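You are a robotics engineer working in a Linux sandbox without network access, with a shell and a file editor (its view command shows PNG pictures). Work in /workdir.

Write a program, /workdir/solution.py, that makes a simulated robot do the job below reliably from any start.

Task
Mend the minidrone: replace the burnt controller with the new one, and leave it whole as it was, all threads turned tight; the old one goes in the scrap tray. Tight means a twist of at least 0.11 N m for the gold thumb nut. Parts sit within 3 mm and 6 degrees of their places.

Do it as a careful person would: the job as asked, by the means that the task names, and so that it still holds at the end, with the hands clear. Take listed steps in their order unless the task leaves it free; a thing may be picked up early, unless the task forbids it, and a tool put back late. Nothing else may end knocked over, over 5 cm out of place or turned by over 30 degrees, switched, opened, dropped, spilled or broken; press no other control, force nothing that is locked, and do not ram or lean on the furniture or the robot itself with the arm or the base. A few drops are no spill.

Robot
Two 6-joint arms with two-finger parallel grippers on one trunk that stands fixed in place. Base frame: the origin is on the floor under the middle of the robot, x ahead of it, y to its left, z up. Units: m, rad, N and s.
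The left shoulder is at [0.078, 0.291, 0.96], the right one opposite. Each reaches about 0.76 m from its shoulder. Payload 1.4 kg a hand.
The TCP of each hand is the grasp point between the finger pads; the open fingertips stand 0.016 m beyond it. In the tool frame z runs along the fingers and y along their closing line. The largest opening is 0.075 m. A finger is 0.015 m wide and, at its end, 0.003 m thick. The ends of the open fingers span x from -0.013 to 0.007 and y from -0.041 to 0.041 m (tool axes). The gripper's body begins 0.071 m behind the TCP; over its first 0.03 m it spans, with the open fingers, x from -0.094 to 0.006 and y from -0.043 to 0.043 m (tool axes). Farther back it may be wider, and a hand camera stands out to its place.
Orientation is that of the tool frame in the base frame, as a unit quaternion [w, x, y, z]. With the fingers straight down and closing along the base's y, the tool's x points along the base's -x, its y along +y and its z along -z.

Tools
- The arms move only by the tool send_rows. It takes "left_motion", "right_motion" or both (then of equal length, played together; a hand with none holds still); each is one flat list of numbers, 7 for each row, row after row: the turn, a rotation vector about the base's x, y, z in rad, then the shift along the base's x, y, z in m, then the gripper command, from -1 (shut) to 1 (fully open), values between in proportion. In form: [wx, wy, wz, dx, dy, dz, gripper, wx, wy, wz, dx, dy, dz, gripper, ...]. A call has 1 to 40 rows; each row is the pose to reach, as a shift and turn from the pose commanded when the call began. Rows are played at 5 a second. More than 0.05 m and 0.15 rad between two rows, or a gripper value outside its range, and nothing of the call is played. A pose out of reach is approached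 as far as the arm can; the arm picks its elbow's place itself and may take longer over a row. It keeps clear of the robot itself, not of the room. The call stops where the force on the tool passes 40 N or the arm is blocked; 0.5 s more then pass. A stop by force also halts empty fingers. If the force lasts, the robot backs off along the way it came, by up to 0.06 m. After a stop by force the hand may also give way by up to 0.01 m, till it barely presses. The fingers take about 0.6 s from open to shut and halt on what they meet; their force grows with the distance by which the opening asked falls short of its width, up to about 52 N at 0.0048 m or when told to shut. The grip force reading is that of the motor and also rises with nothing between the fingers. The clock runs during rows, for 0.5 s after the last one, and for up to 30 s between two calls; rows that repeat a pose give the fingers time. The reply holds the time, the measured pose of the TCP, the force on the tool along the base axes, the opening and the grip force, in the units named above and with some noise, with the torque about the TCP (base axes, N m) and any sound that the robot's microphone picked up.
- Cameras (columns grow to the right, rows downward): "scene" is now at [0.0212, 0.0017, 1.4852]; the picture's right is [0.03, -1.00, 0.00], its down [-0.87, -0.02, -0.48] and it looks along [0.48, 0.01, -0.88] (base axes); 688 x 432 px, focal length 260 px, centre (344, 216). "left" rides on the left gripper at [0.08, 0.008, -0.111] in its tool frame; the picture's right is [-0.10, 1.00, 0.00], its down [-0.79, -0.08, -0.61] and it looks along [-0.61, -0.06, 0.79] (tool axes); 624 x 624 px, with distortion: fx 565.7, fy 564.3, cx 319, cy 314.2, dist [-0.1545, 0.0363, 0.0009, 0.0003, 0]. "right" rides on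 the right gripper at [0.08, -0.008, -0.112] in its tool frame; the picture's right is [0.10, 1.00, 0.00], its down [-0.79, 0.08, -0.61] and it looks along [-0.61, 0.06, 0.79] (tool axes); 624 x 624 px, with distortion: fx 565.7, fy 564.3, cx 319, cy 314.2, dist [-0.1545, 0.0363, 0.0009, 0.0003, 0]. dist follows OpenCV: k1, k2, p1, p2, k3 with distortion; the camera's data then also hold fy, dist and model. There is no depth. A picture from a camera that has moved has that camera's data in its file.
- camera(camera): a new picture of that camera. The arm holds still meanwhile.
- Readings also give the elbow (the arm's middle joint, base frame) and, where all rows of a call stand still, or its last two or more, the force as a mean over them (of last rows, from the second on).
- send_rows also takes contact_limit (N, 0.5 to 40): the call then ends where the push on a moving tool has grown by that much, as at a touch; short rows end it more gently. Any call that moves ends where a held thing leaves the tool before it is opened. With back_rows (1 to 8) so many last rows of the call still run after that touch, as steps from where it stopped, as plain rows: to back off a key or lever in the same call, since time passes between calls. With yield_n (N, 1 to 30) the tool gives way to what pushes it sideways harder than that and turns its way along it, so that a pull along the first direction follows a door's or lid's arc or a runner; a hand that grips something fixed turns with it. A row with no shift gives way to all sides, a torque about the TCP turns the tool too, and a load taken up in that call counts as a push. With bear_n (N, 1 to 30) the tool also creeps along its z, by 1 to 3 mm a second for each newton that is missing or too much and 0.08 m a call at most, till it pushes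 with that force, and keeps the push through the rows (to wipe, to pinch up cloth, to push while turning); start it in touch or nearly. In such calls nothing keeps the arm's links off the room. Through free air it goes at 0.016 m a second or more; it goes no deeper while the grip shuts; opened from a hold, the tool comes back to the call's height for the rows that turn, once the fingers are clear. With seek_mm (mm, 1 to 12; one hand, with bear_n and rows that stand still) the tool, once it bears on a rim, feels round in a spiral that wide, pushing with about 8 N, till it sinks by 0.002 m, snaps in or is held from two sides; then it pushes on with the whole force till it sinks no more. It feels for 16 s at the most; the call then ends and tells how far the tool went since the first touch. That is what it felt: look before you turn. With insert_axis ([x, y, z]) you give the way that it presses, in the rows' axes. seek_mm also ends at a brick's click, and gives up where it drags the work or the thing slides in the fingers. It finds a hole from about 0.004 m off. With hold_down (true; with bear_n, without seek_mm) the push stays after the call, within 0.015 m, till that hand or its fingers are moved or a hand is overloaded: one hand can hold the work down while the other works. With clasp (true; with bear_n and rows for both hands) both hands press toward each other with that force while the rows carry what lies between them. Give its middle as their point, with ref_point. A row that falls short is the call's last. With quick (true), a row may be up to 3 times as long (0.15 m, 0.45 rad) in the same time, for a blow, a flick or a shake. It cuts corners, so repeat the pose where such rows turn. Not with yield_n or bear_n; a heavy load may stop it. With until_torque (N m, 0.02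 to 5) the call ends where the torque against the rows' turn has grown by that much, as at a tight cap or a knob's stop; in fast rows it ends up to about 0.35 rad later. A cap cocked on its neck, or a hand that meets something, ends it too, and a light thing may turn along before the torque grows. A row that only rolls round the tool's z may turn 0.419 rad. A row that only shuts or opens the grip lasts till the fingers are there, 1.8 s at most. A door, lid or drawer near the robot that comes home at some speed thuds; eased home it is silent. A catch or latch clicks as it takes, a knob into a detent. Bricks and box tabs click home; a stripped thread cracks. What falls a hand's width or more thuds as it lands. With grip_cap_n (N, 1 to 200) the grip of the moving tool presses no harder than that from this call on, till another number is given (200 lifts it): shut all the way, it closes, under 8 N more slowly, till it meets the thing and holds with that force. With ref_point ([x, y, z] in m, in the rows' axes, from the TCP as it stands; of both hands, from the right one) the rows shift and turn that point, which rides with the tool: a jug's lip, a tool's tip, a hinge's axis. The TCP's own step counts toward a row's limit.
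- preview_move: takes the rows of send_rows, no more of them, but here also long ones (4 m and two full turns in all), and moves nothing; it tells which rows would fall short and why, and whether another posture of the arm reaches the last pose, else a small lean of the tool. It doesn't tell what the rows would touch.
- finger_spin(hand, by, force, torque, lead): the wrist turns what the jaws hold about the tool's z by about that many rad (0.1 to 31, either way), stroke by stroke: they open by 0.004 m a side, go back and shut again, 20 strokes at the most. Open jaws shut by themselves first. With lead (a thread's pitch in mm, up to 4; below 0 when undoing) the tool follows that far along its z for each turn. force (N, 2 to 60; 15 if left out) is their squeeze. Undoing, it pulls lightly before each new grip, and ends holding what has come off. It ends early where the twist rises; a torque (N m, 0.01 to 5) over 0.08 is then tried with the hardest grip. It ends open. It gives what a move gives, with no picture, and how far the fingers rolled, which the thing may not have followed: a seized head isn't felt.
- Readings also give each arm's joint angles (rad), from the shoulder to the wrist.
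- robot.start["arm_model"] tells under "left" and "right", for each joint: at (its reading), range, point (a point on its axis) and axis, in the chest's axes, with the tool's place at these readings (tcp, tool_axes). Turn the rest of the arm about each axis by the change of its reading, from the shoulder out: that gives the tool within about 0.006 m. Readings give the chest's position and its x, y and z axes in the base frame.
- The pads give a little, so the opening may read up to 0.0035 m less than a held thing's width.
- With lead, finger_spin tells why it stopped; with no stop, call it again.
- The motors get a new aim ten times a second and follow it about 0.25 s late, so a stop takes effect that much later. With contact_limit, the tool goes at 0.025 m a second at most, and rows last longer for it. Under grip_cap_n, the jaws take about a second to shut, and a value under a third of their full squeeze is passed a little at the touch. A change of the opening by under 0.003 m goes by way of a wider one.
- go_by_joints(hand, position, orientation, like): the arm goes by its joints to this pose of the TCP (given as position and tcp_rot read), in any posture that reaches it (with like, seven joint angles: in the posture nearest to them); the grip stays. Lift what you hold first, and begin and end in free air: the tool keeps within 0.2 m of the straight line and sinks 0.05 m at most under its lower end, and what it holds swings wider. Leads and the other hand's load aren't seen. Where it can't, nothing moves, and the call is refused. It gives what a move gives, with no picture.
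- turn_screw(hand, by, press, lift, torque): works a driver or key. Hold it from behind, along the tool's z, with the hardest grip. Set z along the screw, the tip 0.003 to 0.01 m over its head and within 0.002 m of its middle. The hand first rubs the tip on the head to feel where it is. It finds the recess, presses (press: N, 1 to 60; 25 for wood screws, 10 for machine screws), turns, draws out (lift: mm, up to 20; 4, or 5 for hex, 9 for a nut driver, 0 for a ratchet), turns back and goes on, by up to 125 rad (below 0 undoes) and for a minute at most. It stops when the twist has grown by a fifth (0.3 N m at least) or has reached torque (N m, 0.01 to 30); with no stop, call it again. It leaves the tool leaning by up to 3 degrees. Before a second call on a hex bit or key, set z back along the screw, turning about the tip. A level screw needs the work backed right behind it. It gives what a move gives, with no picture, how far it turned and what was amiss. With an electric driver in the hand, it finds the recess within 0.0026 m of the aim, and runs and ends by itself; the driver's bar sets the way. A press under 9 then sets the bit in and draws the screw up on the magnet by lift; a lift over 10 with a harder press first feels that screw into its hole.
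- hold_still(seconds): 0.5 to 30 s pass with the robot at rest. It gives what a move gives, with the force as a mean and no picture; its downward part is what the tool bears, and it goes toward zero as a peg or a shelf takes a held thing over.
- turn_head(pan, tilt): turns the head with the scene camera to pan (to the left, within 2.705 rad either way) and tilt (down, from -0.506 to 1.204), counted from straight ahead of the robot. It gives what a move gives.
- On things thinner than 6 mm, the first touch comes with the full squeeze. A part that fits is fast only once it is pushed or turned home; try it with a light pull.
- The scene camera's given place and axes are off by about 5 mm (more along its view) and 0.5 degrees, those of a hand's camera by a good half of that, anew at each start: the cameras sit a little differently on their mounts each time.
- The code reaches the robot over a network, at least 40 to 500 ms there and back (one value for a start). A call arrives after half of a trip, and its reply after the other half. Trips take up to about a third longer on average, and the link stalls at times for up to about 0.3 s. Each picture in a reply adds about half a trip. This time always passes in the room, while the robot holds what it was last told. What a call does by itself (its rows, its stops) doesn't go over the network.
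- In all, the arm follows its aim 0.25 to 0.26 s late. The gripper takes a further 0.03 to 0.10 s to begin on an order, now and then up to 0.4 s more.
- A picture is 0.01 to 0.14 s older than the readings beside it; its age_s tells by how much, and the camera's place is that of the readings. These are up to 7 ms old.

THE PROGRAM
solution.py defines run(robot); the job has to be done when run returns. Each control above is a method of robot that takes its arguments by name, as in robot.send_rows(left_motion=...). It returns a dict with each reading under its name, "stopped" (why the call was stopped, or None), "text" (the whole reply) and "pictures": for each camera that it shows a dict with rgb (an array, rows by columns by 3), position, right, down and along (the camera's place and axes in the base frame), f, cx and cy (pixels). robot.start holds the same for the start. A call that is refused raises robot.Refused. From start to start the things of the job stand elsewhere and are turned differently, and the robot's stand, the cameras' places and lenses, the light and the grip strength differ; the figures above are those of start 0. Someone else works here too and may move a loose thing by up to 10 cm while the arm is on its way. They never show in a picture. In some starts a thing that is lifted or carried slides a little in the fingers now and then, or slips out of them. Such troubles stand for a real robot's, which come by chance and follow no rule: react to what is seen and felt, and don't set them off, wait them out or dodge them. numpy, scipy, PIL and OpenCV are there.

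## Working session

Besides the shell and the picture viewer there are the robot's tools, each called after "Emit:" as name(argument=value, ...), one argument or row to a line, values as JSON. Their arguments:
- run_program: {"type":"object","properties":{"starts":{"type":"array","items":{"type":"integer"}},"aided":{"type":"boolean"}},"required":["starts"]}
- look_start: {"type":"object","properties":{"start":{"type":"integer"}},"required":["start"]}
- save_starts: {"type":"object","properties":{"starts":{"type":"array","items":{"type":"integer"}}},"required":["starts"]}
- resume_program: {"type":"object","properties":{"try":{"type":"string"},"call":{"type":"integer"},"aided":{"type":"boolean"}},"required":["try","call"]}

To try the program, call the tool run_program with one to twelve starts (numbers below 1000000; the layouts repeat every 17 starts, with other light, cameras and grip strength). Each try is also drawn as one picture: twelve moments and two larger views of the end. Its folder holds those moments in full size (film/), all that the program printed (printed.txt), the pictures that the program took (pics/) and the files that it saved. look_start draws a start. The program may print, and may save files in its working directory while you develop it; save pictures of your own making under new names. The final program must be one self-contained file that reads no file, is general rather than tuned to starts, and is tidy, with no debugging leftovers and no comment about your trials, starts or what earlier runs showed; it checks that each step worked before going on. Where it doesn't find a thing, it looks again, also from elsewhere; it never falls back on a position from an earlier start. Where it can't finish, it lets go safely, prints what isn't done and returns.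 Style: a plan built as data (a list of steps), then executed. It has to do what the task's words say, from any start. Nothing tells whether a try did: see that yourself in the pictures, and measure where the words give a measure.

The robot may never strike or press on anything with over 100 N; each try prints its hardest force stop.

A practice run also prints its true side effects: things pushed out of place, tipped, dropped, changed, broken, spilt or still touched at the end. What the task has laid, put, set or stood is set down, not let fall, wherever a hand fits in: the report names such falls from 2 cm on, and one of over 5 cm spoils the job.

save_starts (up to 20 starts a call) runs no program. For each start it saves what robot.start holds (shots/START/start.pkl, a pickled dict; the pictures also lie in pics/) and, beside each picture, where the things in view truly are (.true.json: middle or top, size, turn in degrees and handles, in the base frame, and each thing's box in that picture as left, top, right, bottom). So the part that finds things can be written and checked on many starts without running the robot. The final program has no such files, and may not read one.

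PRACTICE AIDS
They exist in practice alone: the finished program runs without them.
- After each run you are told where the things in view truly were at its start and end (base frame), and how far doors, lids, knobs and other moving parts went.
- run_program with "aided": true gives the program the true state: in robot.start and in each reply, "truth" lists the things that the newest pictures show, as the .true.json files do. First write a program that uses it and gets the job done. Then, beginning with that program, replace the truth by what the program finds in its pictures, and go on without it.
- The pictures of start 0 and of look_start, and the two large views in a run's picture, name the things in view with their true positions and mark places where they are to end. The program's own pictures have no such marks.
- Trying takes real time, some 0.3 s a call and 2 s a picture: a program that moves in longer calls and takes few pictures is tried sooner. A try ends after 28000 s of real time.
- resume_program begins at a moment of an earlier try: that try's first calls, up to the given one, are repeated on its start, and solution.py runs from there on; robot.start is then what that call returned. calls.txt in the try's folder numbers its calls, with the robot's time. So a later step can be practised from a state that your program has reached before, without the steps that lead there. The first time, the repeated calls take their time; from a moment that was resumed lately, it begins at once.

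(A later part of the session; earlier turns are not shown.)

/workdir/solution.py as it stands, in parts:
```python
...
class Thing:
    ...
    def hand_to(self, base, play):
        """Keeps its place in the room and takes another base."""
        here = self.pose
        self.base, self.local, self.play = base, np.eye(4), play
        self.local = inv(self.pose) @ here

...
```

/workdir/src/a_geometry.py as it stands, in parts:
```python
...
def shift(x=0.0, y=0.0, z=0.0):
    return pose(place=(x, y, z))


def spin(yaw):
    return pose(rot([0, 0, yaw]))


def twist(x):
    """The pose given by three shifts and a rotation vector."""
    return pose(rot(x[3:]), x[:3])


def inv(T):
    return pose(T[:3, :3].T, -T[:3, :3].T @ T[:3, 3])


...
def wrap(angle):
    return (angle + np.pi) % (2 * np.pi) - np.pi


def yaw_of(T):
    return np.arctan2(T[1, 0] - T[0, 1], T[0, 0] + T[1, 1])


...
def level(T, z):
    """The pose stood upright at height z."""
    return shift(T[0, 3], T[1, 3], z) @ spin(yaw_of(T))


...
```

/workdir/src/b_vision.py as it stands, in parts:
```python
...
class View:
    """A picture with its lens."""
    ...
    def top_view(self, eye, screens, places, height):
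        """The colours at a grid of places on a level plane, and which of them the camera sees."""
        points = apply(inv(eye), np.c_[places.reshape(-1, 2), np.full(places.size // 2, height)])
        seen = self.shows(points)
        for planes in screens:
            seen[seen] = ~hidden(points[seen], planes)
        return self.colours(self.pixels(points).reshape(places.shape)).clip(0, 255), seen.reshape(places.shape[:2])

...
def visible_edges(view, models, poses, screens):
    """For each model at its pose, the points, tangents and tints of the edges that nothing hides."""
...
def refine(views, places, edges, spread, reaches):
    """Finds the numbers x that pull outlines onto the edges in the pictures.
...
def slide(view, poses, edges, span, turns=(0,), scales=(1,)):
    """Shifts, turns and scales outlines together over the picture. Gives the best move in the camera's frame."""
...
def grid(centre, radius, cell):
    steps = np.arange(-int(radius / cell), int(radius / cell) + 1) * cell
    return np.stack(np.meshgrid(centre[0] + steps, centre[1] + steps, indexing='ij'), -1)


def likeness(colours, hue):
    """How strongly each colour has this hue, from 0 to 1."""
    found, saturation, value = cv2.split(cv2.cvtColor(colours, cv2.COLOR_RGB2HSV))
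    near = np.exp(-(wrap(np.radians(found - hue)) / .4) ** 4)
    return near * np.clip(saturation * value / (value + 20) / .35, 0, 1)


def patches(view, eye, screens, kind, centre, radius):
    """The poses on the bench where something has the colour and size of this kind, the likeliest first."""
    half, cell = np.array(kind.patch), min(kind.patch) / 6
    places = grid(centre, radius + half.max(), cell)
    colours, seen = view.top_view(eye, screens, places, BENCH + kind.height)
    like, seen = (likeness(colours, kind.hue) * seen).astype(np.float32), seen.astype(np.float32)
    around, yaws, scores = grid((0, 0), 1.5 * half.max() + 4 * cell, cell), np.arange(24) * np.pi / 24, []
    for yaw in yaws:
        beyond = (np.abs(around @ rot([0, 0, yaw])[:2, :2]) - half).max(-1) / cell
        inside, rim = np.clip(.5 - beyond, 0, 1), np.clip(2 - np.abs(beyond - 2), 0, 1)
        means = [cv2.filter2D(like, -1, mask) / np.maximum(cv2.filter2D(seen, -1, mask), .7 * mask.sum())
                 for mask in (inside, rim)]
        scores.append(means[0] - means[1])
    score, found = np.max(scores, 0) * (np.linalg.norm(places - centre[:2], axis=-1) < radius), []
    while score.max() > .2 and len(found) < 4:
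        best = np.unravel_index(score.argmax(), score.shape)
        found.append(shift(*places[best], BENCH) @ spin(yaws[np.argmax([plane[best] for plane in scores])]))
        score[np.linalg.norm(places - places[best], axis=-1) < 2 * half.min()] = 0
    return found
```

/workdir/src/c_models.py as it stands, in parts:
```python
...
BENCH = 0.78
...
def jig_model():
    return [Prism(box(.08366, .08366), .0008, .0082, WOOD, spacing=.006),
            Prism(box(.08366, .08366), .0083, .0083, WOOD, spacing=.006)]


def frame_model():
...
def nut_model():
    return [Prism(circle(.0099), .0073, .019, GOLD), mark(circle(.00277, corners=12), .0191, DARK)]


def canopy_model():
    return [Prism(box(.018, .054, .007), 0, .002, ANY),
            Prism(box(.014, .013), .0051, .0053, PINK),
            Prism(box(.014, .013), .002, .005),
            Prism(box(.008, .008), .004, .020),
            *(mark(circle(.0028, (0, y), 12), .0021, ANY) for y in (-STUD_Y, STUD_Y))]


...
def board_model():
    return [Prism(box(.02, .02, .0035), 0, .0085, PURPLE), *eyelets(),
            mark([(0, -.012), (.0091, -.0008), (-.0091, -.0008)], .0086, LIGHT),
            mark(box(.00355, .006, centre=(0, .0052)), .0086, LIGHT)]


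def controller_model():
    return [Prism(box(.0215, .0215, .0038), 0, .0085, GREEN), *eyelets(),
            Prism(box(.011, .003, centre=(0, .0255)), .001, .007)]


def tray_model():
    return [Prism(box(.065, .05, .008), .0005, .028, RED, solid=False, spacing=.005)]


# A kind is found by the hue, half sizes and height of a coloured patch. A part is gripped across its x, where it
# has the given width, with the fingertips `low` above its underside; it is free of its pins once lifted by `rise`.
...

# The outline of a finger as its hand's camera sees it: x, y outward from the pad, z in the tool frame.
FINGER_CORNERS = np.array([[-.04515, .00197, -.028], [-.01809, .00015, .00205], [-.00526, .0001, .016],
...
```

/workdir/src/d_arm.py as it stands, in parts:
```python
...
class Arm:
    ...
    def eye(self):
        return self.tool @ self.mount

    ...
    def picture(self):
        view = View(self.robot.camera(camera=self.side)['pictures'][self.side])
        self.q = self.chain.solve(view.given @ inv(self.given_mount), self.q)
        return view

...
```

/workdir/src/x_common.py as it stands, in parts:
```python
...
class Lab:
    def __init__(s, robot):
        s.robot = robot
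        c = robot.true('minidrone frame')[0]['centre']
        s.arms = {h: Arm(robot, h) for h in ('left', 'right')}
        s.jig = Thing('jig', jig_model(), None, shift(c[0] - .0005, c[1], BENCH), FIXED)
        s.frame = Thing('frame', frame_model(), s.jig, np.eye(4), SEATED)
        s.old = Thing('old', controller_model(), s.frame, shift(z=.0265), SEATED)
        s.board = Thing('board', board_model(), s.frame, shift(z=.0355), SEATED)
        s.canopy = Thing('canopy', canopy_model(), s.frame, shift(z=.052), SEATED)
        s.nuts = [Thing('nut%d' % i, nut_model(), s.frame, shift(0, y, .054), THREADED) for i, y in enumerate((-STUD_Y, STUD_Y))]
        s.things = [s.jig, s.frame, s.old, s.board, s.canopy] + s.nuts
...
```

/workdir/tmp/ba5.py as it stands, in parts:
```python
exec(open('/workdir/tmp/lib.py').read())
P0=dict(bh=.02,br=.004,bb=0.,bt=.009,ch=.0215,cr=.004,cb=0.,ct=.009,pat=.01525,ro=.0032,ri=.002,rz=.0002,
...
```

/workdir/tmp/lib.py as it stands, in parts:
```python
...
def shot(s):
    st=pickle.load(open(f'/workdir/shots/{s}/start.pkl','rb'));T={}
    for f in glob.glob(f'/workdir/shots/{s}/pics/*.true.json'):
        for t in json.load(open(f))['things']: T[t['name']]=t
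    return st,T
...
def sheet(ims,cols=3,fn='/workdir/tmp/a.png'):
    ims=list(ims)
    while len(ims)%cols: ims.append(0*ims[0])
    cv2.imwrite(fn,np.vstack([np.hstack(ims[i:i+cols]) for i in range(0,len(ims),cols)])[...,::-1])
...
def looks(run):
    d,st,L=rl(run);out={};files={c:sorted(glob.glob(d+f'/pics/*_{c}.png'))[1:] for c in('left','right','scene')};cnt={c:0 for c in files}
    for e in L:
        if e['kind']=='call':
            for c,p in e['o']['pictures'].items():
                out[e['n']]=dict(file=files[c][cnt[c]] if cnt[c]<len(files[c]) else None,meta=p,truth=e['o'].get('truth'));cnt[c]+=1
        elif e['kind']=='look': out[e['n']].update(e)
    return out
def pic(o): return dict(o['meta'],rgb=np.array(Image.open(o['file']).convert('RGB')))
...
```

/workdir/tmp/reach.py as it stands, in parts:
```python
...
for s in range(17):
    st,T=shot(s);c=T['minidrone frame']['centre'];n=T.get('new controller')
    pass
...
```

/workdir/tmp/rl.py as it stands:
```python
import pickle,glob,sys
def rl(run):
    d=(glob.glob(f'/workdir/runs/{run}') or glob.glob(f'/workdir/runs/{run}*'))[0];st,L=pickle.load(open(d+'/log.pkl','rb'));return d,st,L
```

View /workdir/tmp/a.png

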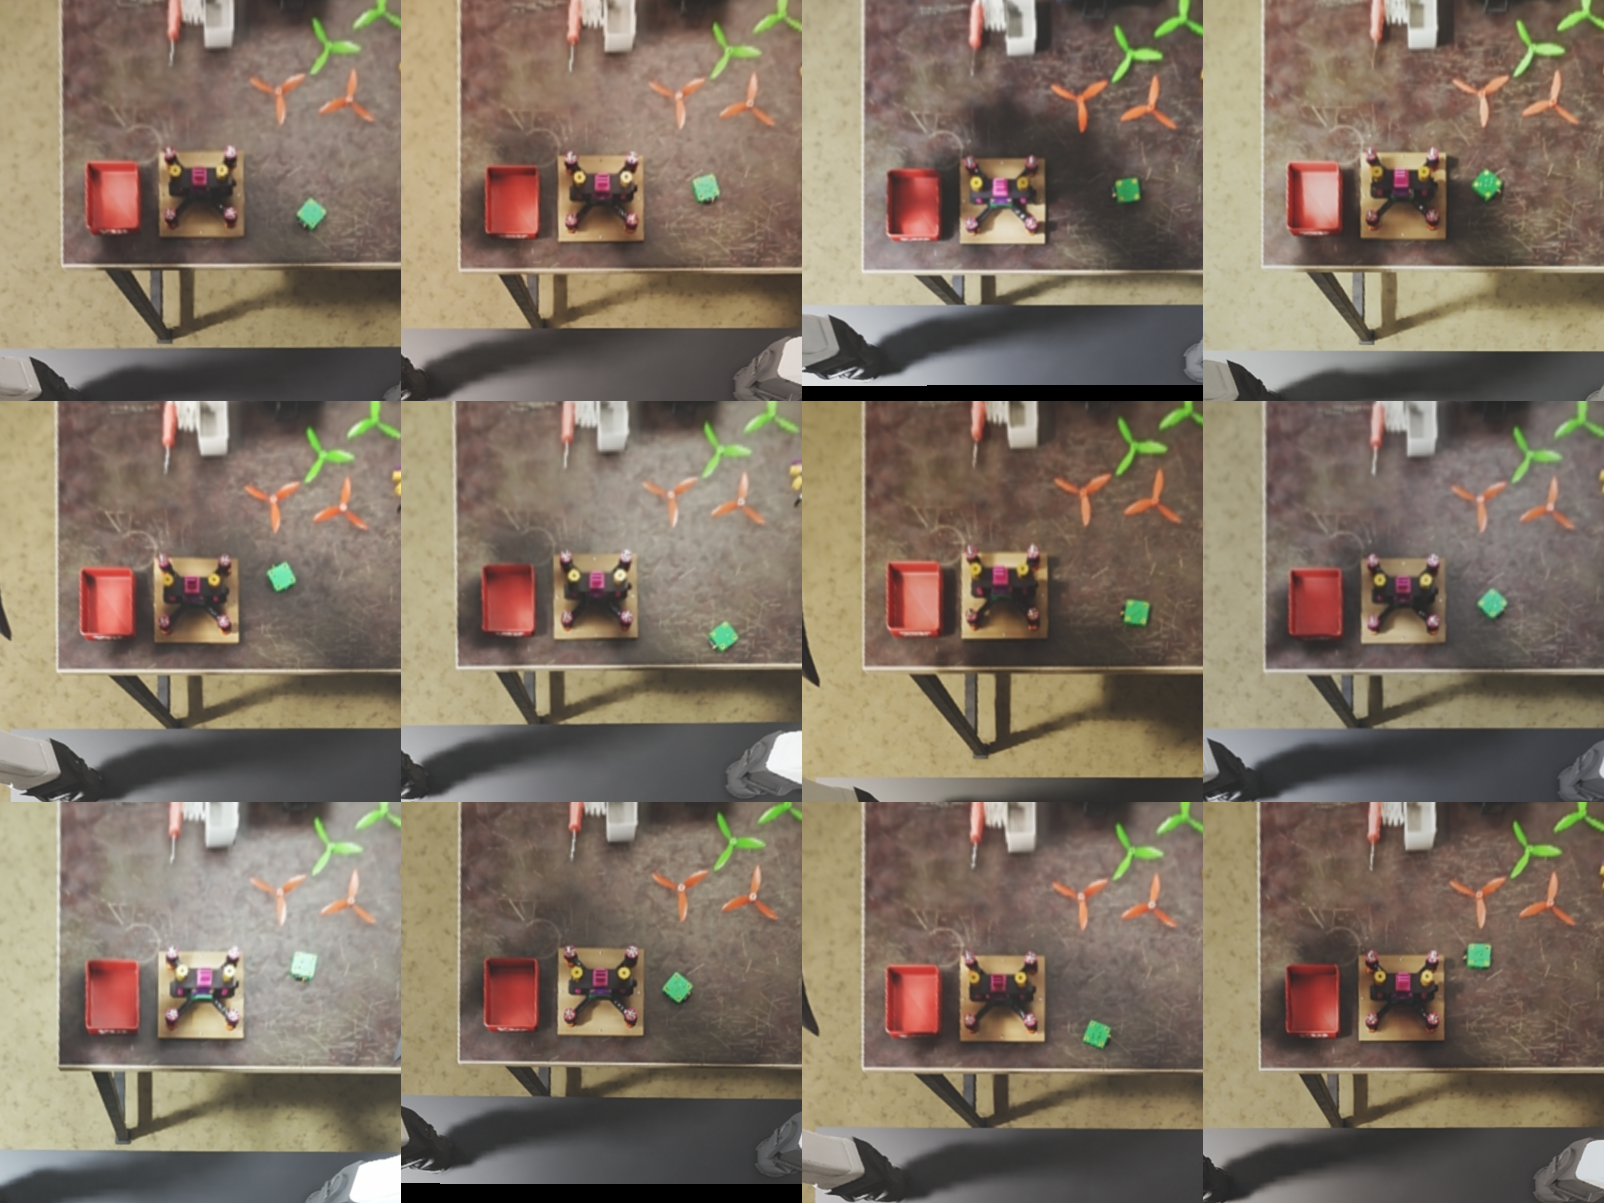

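```bash
cd /workdir; cat > src/e_bench.py <<'E'


# ------------------------------------------------------ what is on the bench

# How far a thing may be from where it is thought to be, along and about its own axes.
FIXED = (.005, .005, .005, .012, .012, .012)
LYING = (.005, .005, .005, .012, .012, .06)
SEATED = (.0004, .0004, 0, 0, 0, .004)
THREADED = (0, 0, .001, 0, 0, 0)
HELD = (.001, .001, .001, .02, .02, .02)
LOOSE = (.002, .002, .002, .04, .04, .03)

Fit = namedtuple('Fit', 'seen locals counts')


class Thing:
    """Something of a kind, with a pose on its base: another thing, an arm's tool, or the room (None)."""

    def __init__(self, name, kind, base=None, seat=np.eye(4), play=LYING):
        self.name, self.kind = name, kind
        self.base, self.seat, self.local, self.play = base, seat, seat, play
        self.met = self.shown = 0

    @property
    def pose(self):
        return self.local if self.base is None else self.base.pose @ self.local

    @property
    def root(self):
        """The arm that holds it, or the thing on the bench that carries it."""
        return self if self.base is None else self.base.root if isinstance(self.base, Thing) else self.base

    @property
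    def share(self):
        return self.met / max(self.shown, 1)

    def hand_to(self, base, play):
        """Keeps its place in the room and takes another base."""
        self.local = self.pose if base is None else inv(base.pose) @ self.pose
        self.base, self.play = base, play


def track(view, things, seen, arm=None, span=20):
    """Fits things to a picture. The first stands on the bench, about at `seen` in the camera's frame; the others
    are on it or in the hand."""
    models, screens = [thing.kind.model for thing in things], arm.screens() if arm else []
    priors = [thing.seat if thing.play is SEATED else thing.local for thing in things]

    def places(x):
        placed = {arm: inv(arm.mount)} if arm else {}
        for thing, prior, step in zip(things, priors, x.reshape(-1, 6)):
            placed[thing] = (seen if thing is things[0] else placed[thing.base] @ prior) @ twist(step)
        return [placed[thing] for thing in things]

    def edges(poses):
        return visible_edges(view, models, poses, screens)

    if span:
        poses, wide = places(np.zeros(6 * len(things))), span > 30
        standing = [pair for thing, *pair in zip(things, poses, edges(poses)) if thing.root is things[0]]
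        seen = slide(view, *zip(*standing), span, np.arange(-2, 3) * .04 if wide else (0,),
                     (.93, 1, 1.07) if wide else (1,)) @ seen
    x, counts = refine([view] * len(things), places, edges, np.concatenate([thing.play for thing in things]),
                       (10, 6, 4, 3, 2, 2) if arm else (4, 3, 2, 2))
    return Fit(places(x)[0], [prior @ twist(step) for prior, step in zip(priors, x.reshape(-1, 6))], counts)


def recognise(view, things, eye, guesses, arm=None):
    """The best fit of things[0], with what it carries, over guessed poses and their quarter turns."""
    own = [thing.root is things[0] for thing in things]
    fits = [track(view, things, inv(eye) @ guess @ spin(quarter * np.pi / 2), arm, 20 if arm else 0)
            for guess in guesses for quarter in range(things[0].kind.quarters)]
    return max(fits, key=lambda fit: fit.counts[own, 0].sum(), default=None)


class BenchMap:
    """Where the bench top is bare: the plain stretch beside the jig that no edge crosses in the head's picture."""

    CELL, RADIUS = .004, .42

    def __init__(self, view, jig, movable):
        self.places = grid(jig.pose[:2, 3], self.RADIUS, self.CELL)
        colours, seen = view.top_view(view.given, [], self.places, BENCH)
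        colours = cv2.GaussianBlur(colours, (0, 0), 1)
        edges = np.linalg.norm(np.gradient(colours, axis=(0, 1)), axis=(0, 3)) > 13
        for thing in movable:
            edges &= ~self.covered(thing, .02)
        plain = cv2.erode((seen & ~edges & ~self.covered(jig, 0)).astype(np.uint8), np.ones((3, 3)))
        stretches = cv2.connectedComponents(plain, connectivity=4)[1]
        beside = stretches[self.covered(jig, .06) & (plain > 0)]
        self.bare = cv2.dilate((stretches == np.bincount(beside, minlength=1).argmax()).astype(np.uint8), np.ones((5, 5))) > 0

    def covered(self, thing, margin):
        local = (self.places - thing.pose[:2, 3]) @ thing.pose[:2, :2]
        return (np.abs(local) < np.array(thing.kind.size) + margin).all(-1)
E
python3 - <<'E'
s=open('/workdir/src/c_models.py').read()
a=s.index('# A kind is found');b=s.index("# The outline of a finger")
s=s[:a]+'''# size: half its extent; hue, patch, height: the coloured patch that gives it away; quarters: how many of its quarter
# turns look different. A part is gripped across its x, where it has the given width, with the fingertips `low` above
# its underside; it is clear of its pins or studs once lifted by `rise`.
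Kind = namedtuple('Kind', 'model size hue patch height quarters width low rise', defaults=(0,) * 8)
FRAME = Kind(frame_model())
JIG = Kind(jig_model(), (.084, .084), 38, (.084, .084), .008, 2)
TRAY = Kind(tray_model(), (.065, .05), 2, (.065, .05), .02, 1)
NUT = Kind(nut_model(), (.01, .01), 42, (.01, .01), .014, 1, .019, .008, .006)
CANOPY = Kind(canopy_model(), (.018, .054), 330, (.014, .013), .008, 2, .016, .009, .008)
BOARD = Kind(board_model(), (.02, .02), 278, (.02, .02), .007, 4, .040, .0025, .0135)
CONTROLLER = Kind(controller_model(), (.0215, .029), 142, (.0215, .0215), .007, 4, .043, .002, .0225)

'''+s[b:]
open('/workdir/src/c_models.py','w').write(s)
s=open('/workdir/src/b_vision.py').read()
s=s.replace("len(found) < 4","len(found) < most").replace("def patches(view, eye, screens, kind, centre, radius):","def patches(view, eye, screens, kind, centre, radius, most=3):").replace("np.array(kind.patch), min(kind.patch) / 6","np.array(kind.patch), min(min(kind.patch) / 6, .007)")
open('/workdir/src/b_vision.py','w').write(s)
E
cat > tmp/t1.py <<'E'
exec(open('/workdir/tmp/lib.py').read());import time
ims=[]
for d in sorted(glob.glob('runs/019_*')):
    K=looks(d[5:]);o=K[max(K)];v=View(pic(o));_,T=shot(int(d.split('start')[1]));s=d[9:]
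    jig=Thing('jig',JIG,play=LYING);frame=Thing('f',FRAME,jig,play=SEATED)
    dr=[jig,frame,Thing('c',CANOPY,frame,shift(z=.052),SEATED)]+[Thing('n',NUT,frame,shift(0,y,.054),SEATED) for y in(-.042,.042)]
    tray=Thing('t',TRAY);new=Thing('n',CONTROLLER)
    t0=time.time()
    for th,n in((dr,'minidrone frame'),([tray],'scrap tray'),([new],'new controller')):
        f=patches(v,v.given,[],th[0].kind,np.array([.5,0]),.42,8)
        sc=[int(recognise(v,th,v.given,[g]).counts[:,0].sum()) for g in f]
        r=recognise(v,th,v.given,f);P=v.given@r.seen;ray=P[:3,3]-v.given[:3,3];P[:3,3]+=ray*(BENCH-P[2,3])/ray[2];th[0].local=level(P,BENCH)
        s+=' | %s %s %4.0f'%(sc,np.round((P[:2,3]-T[n]['centre'][:2])*1e3),(np.degrees(yaw_of(P))-T[n]['yaw']-90+90)%180-90)
    print(s,round(time.time()-t0,2))
    B=BenchMap(v,jig,[tray,new]);c,seen=v.top_view(v.given,[],B.places,BENCH);c[B.bare]=c[B.bare]*.6+[0,0,100]
    ims.append(cv2.resize(c.astype(np.uint8)[::-1,::-1],None,fx=1.5,fy=1.5))
sheet(ims,4)
E
python3 tmp/t1.py
```

```text
start0 | [207, 169, 165, 457, 132, 54] [ 7. -3.]    0 | [82, 6, 6, 5, 7] [ 5. -3.]    0 | [122] [13. -6.]    1 3.53
start10 | [69, 128, 114, 62, 163] [-0. 41.]   89 | [85, 21, 20, 11, 14, 5, 16, 6] [1. 2.]    0 | [44] [1. 4.]  -32 3.15
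start12 | [519, 59, 100] [-5. -1.]    0 | [69, 4, 8, 9, 8, 4, 15, 8] [-5. -1.]   -0 | [36] [-1. -6.]  -46 2.33
start14 | [143, 188, 142, 507, 130, 78] [ 4. -0.]   -0 | [93, 18, 7, 1, 15, 11, 8, 7] [ 4. -0.]   -1 | [40] [2. 3.]   50 3.5
start15 | [491, 85, 89, 129, 87, 48] [-2.  7.]    0 | [71, 4, 8, 6, 14, 8, 7] [-2.  6.]    0 | [131] [-6.  6.]   89 3.52
start2 | [79, 72, 120, 460] [ 6. 12.]    1 | [85, 0, 5, 3] [ 5. 10.]    1 | [41] [ 8. 13.]  -45 2.71
start4 | [77, 75, 91, 108, 69, 57] [-218.  -35.]    0 | [98, 8, 0, 5, 6, 10, 0, 4] [ 5. -3.]   -0 | [33] [  7. -15.]   39 3.56
start5 | [501, 84, 55, 58, 50] [-3.  0.]    0 | [79, 5, 1, 14] [-4. -1.]    0 | [112] [1. 4.]  -87 3.1
start6 | [201, 458, 132, 120] [10.  0.]   -0 | [92, 14] [12.  2.]   -1 | [88] [12. -2.]  -89 2.04
start7 | [81, 543, 87] [17.  1.]   -1 | [86, 4, 0, 1, 8] [20.  4.]   -0 | [41] [24.  4.]  -61 1.96
start8 | [65, 494, 92, 105, 59] [ 3. -1.]   -0 | [68, 5, 11, 24, 4, 13, 6, 6] [ 4. -2.]    0 | [60] [1. 6.]  -61 2.6
start9 | [49, 114, 50, 84, 504] [5. 5.]    0 | [92, 9, 6, 11, 7, 7, 4, 11] [6. 6.]    1 | [44] [ 5. -0.]   42 2.77
```

View /workdir/tmp/a.png

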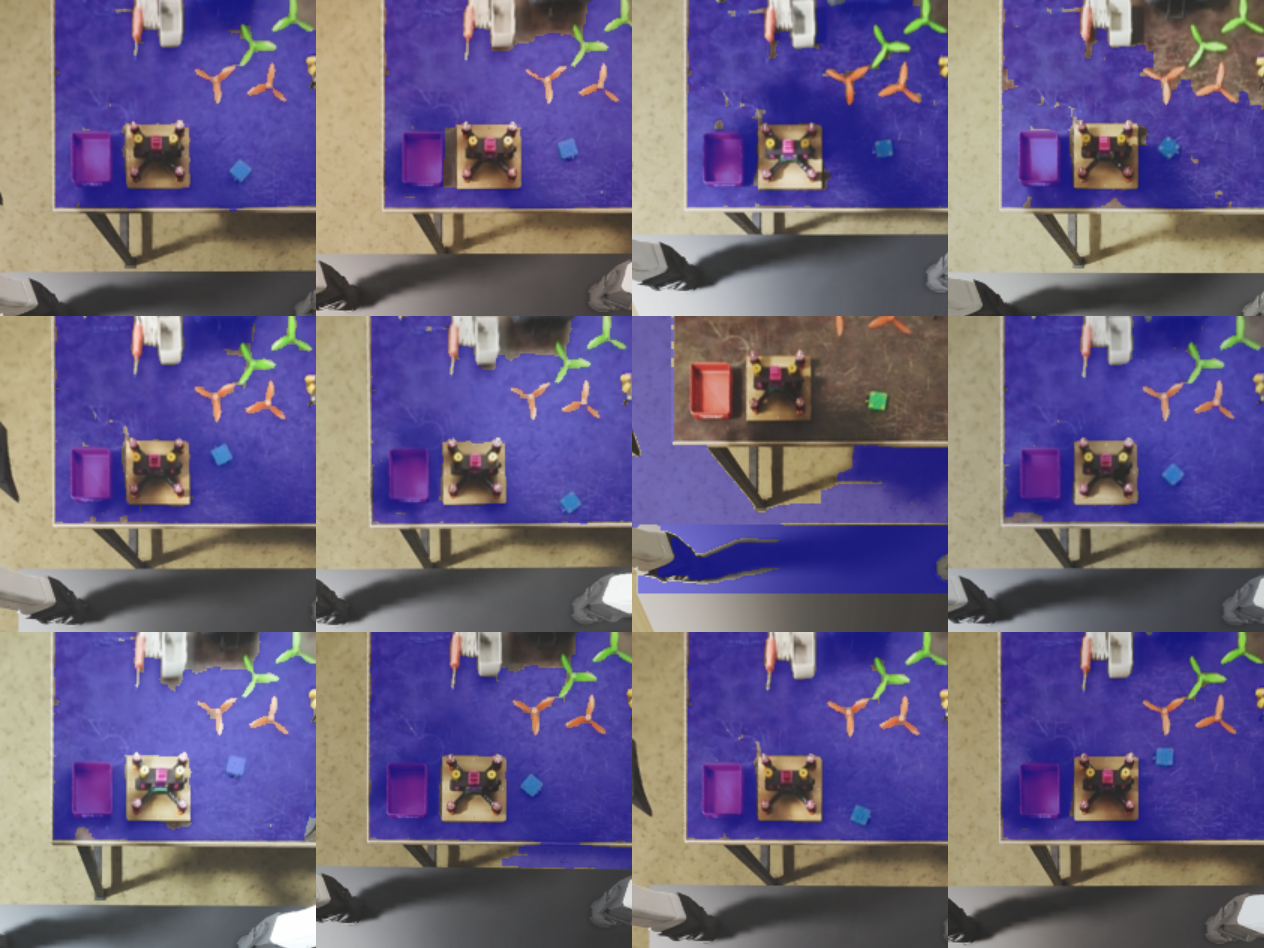

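```bash
cd /workdir; python3 - <<'E'
s=open('/workdir/src/b_vision.py').read()
a=s.index('def likeness')
s=s[:a]+'''def patches(view, eye, screens, kind, centre, radius):
    """The places on the bench where something has the colour and size of this kind, the likeliest first."""
    cell = kind.patch / 5
    places = grid(centre, radius + 2 * kind.patch, cell)
    colours, seen = view.top_view(eye, screens, places, BENCH + kind.height)
    if not seen.any():
        return []
    saturation = cv2.cvtColor(colours, cv2.COLOR_RGB2HSV)[..., 1]
    grey = np.median(colours[seen & (saturation <= np.median(saturation[seen]))], 0) + 1
    hue, saturation, value = cv2.split(cv2.cvtColor(colours / grey * grey.mean(), cv2.COLOR_RGB2HSV))
    like = seen * np.exp(-(wrap(np.radians(hue - kind.hue)) / .45) ** 4) * np.clip(3 * saturation * value / (value + 20), 0, 1)
    away = np.linalg.norm(grid((0, 0), 11.5, 1), axis=-1)
    inside, around = (cv2.filter2D(like, -1, mask) / np.maximum(cv2.filter2D(1. * seen, -1, mask), .7 * mask.sum())
                      for mask in (np.clip(6 - away, 0, 1), 1. * (np.abs(away - 9) < 2)))
    score, found = (inside - around) * (np.linalg.norm(places - centre[:2], axis=-1) < radius), []
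    while score.max() > .15 and len(found) < 4:
        best = np.unravel_index(score.argmax(), score.shape)
        near = np.linalg.norm(places - places[best], axis=-1) < 2 * kind.patch
        found.append(shift(*places[near & (score > .85 * score[best])].mean(0), BENCH))
        score[near] = 0
    return found
'''
open('/workdir/src/b_vision.py','w').write(s)
s=open('/workdir/src/c_models.py').read()
a=s.index('# size: half');b=s.index("# The outline of a finger")
s=s[:a]+'''# size: half its extent; hue, patch, height: the coloured patch that gives it away, its half width and its height;
# period: the turn after which it looks the same. A part is gripped across its x, where it has the given width, with
# the fingertips `low` above its underside; it is clear of its pins or studs once lifted by `rise`.
Kind = namedtuple('Kind', 'model size hue patch height period width low rise', defaults=(0,) * 8)
FRAME = Kind(frame_model())
JIG = Kind(jig_model(), (.084, .084), 325, .014, .060, np.pi)
TRAY = Kind(tray_model(), (.065, .05), 2, .055, .02, np.pi)
NUT = Kind(nut_model(), (.01, .01), 44, .01, .014, 0, .019, .008, .006)
CANOPY = Kind(canopy_model(), (.018, .054), 325, .014, .008, np.pi, .016, .009, .008)
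BOARD = Kind(board_model(), (.02, .02), 275, .02, .007, 2 * np.pi, .040, .0025, .0135)
CONTROLLER = Kind(controller_model(), (.0215, .029), 145, .0215, .007, 2 * np.pi, .043, .002, .0225)

'''+s[b:]
open('/workdir/src/c_models.py','w').write(s)
s=open('/workdir/src/e_bench.py').read()
a=s.index('def recognise');b=s.index("class BenchMap")
s=s[:a]+'''def recognise(view, things, eye, place, arm=None):
    """The best fit of things[0], with what it carries, near a place and at any yaw, and the share of its edges met."""
    own, period = [thing.root is things[0] for thing in things], things[0].kind.period

    def best(seen, yaws):
        return max((track(view, things, seen @ spin(yaw), arm, 20 if arm else 0) for yaw in yaws),
                   key=lambda fit: fit.counts[own, 0].sum())

    fit = best(inv(eye) @ place, np.arange(-.01, np.pi / 2 if period > np.pi else period, np.pi / 12))
    fit = best(inv(eye) @ standing(eye, fit.seen), np.arange(-.01, period - .1 if period else 0, np.pi / 2))
    met, shown = fit.counts[own].sum(0)
    return fit, met / max(shown, 30)


def standing(eye, seen):
    """The pose on the bench of something seen from a camera whose own pose is less sure."""
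    P = eye @ seen
    ray = P[:3, 3] - eye[:3, 3]
    return shift(*(P[:3, 3] + ray * (BENCH - P[2, 3]) / ray[2])) @ spin(yaw_of(P))


'''+s[b:]
s=s.replace("standing = [pair for","on_bench = [pair for").replace("*zip(*standing)","*zip(*on_bench)")
a=s.index("        colours = cv2.GaussianBlur(colours");b=s.index("    def covered")
s=s[:a]+'''        colours = np.log(cv2.GaussianBlur(colours, (0, 0), .8) + 40)
        edges = np.linalg.norm(np.gradient(colours, axis=(0, 1)), axis=(0, 3)) > .08
        for thing in movable:
            edges &= ~self.covered(thing, .02)
        lines = cv2.connectedComponents(edges.astype(np.uint8))[1]
        edges &= np.bincount(lines.ravel())[lines] > 30
        plain = cv2.erode((seen & ~edges & ~self.covered(jig, 0)).astype(np.uint8), np.ones((5, 5)))
        stretches = cv2.connectedComponents(plain, connectivity=4)[1]
        beside = np.bincount(stretches[self.covered(jig, .05) & (plain > 0)], minlength=1).argmax()
        self.bare = cv2.dilate((stretches == beside).astype(np.uint8), np.ones((7, 7))) > 0

'''+s[b:]
open('/workdir/src/e_bench.py','w').write(s)
s=open('/workdir/tmp/t1.py').read()
a=s.index("        f=patches");b=s.index("        s+=")
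s=s[:a]+'''        f=patches(v,v.given,[],th[0].kind,np.array([.5,0]),.42)
        rs=[recognise(v,th,v.given,g) for g in f];sc=[round(float(r[1]),2) for r in rs]
        P=standing(v.given,max(rs,key=lambda r:r[1])[0].seen);th[0].local=P
'''+s[b:]
open('/workdir/tmp/t1.py','w').write(s)
E
python3 tmp/t1.py
```

```text
start0 | [0.71, 0.15, 0.19, 0.19] [ 7. -3.]    0 | [0.77, 0.21, 0.06, 0.08] [ 5. -3.]    0 | [0.77] [13. -6.]   -1 5.79
start10 | [0.75, 0.18, 0.19] [-0.  2.]    0 | [0.8, 0.21, 0.04, 0.19] [1. 2.]    0 | [0.79] [5. 1.]   89 4.78
start12 | [0.78, 0.19, 0.19, 0.16] [-5. -1.]    0 | [0.65, 0.1, 0.19, 0.1] [-5. -1.]   -0 | [0.62] [-2. -5.]   -0 5.74
start14 | [0.78, 0.13, 0.2, 0.17] [ 4. -0.]   -0 | [0.32, 0.24, 0.27, 0.2] [-31.  -0.]   -2 | [0.66] [8. 2.]   89 5.49
start15 | [0.74, 0.15, 0.19, 0.14] [-2.  7.]    0 | [0.64, 0.11, 0.38, 0.06] [-3.  6.]    0 | [0.82] [-6.  6.]  -90 5.52
start2 | [0.69, 0.16, 0.19, 0.18] [ 6. 12.]    1 | [0.79, 0.05, 0.21, 0.01] [ 4. 10.]    1 | [0.77] [12. 12.]   90 5.35
start4 | [0.72, 0.18, 0.13, 0.23] [ 6. -5.]    0 | [0.92, 0.1, 0.11, 0.1] [ 4. -3.]   -0 | [0.7] [  6. -13.]   -1 6.3
start5 | [0.75, 0.17, 0.18, 0.16] [-3.  0.]    0 | [0.72, 0.19, 0.09, 0.01] [-5. -1.]   -0 | [0.68] [1. 4.]   90 6.88
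start6 | [0.7, 0.21, 0.17, 0.21] [10.  0.]   -0 | [0.86, 0.14, 0.06] [11.  2.]   -1 | [0.27, 0.32] [-52. 199.]  -81 7.3
start7 | [0.83, 0.17, 0.15, 0.14] [17.  1.]   -1 | [0.83, 0.15, 0.07, 0.05] [20.  4.]   -0 | [0.94] [19.  2.]   90 6.84
start8 | [0.75, 0.15, 0.21, 0.16] [ 3. -1.]   -0 | [0.61, 0.09, 0.31, 0.1] [ 3. -2.]    0 | [0.86] [5. 2.]   -1 6.41
start9 | [0.76, 0.14, 0.15, 0.15] [5. 5.]    0 | [0.86, 0.1, 0.1, 0.2] [6. 6.]    0 | [0.75] [ 6. -0.]    3 6.59
```

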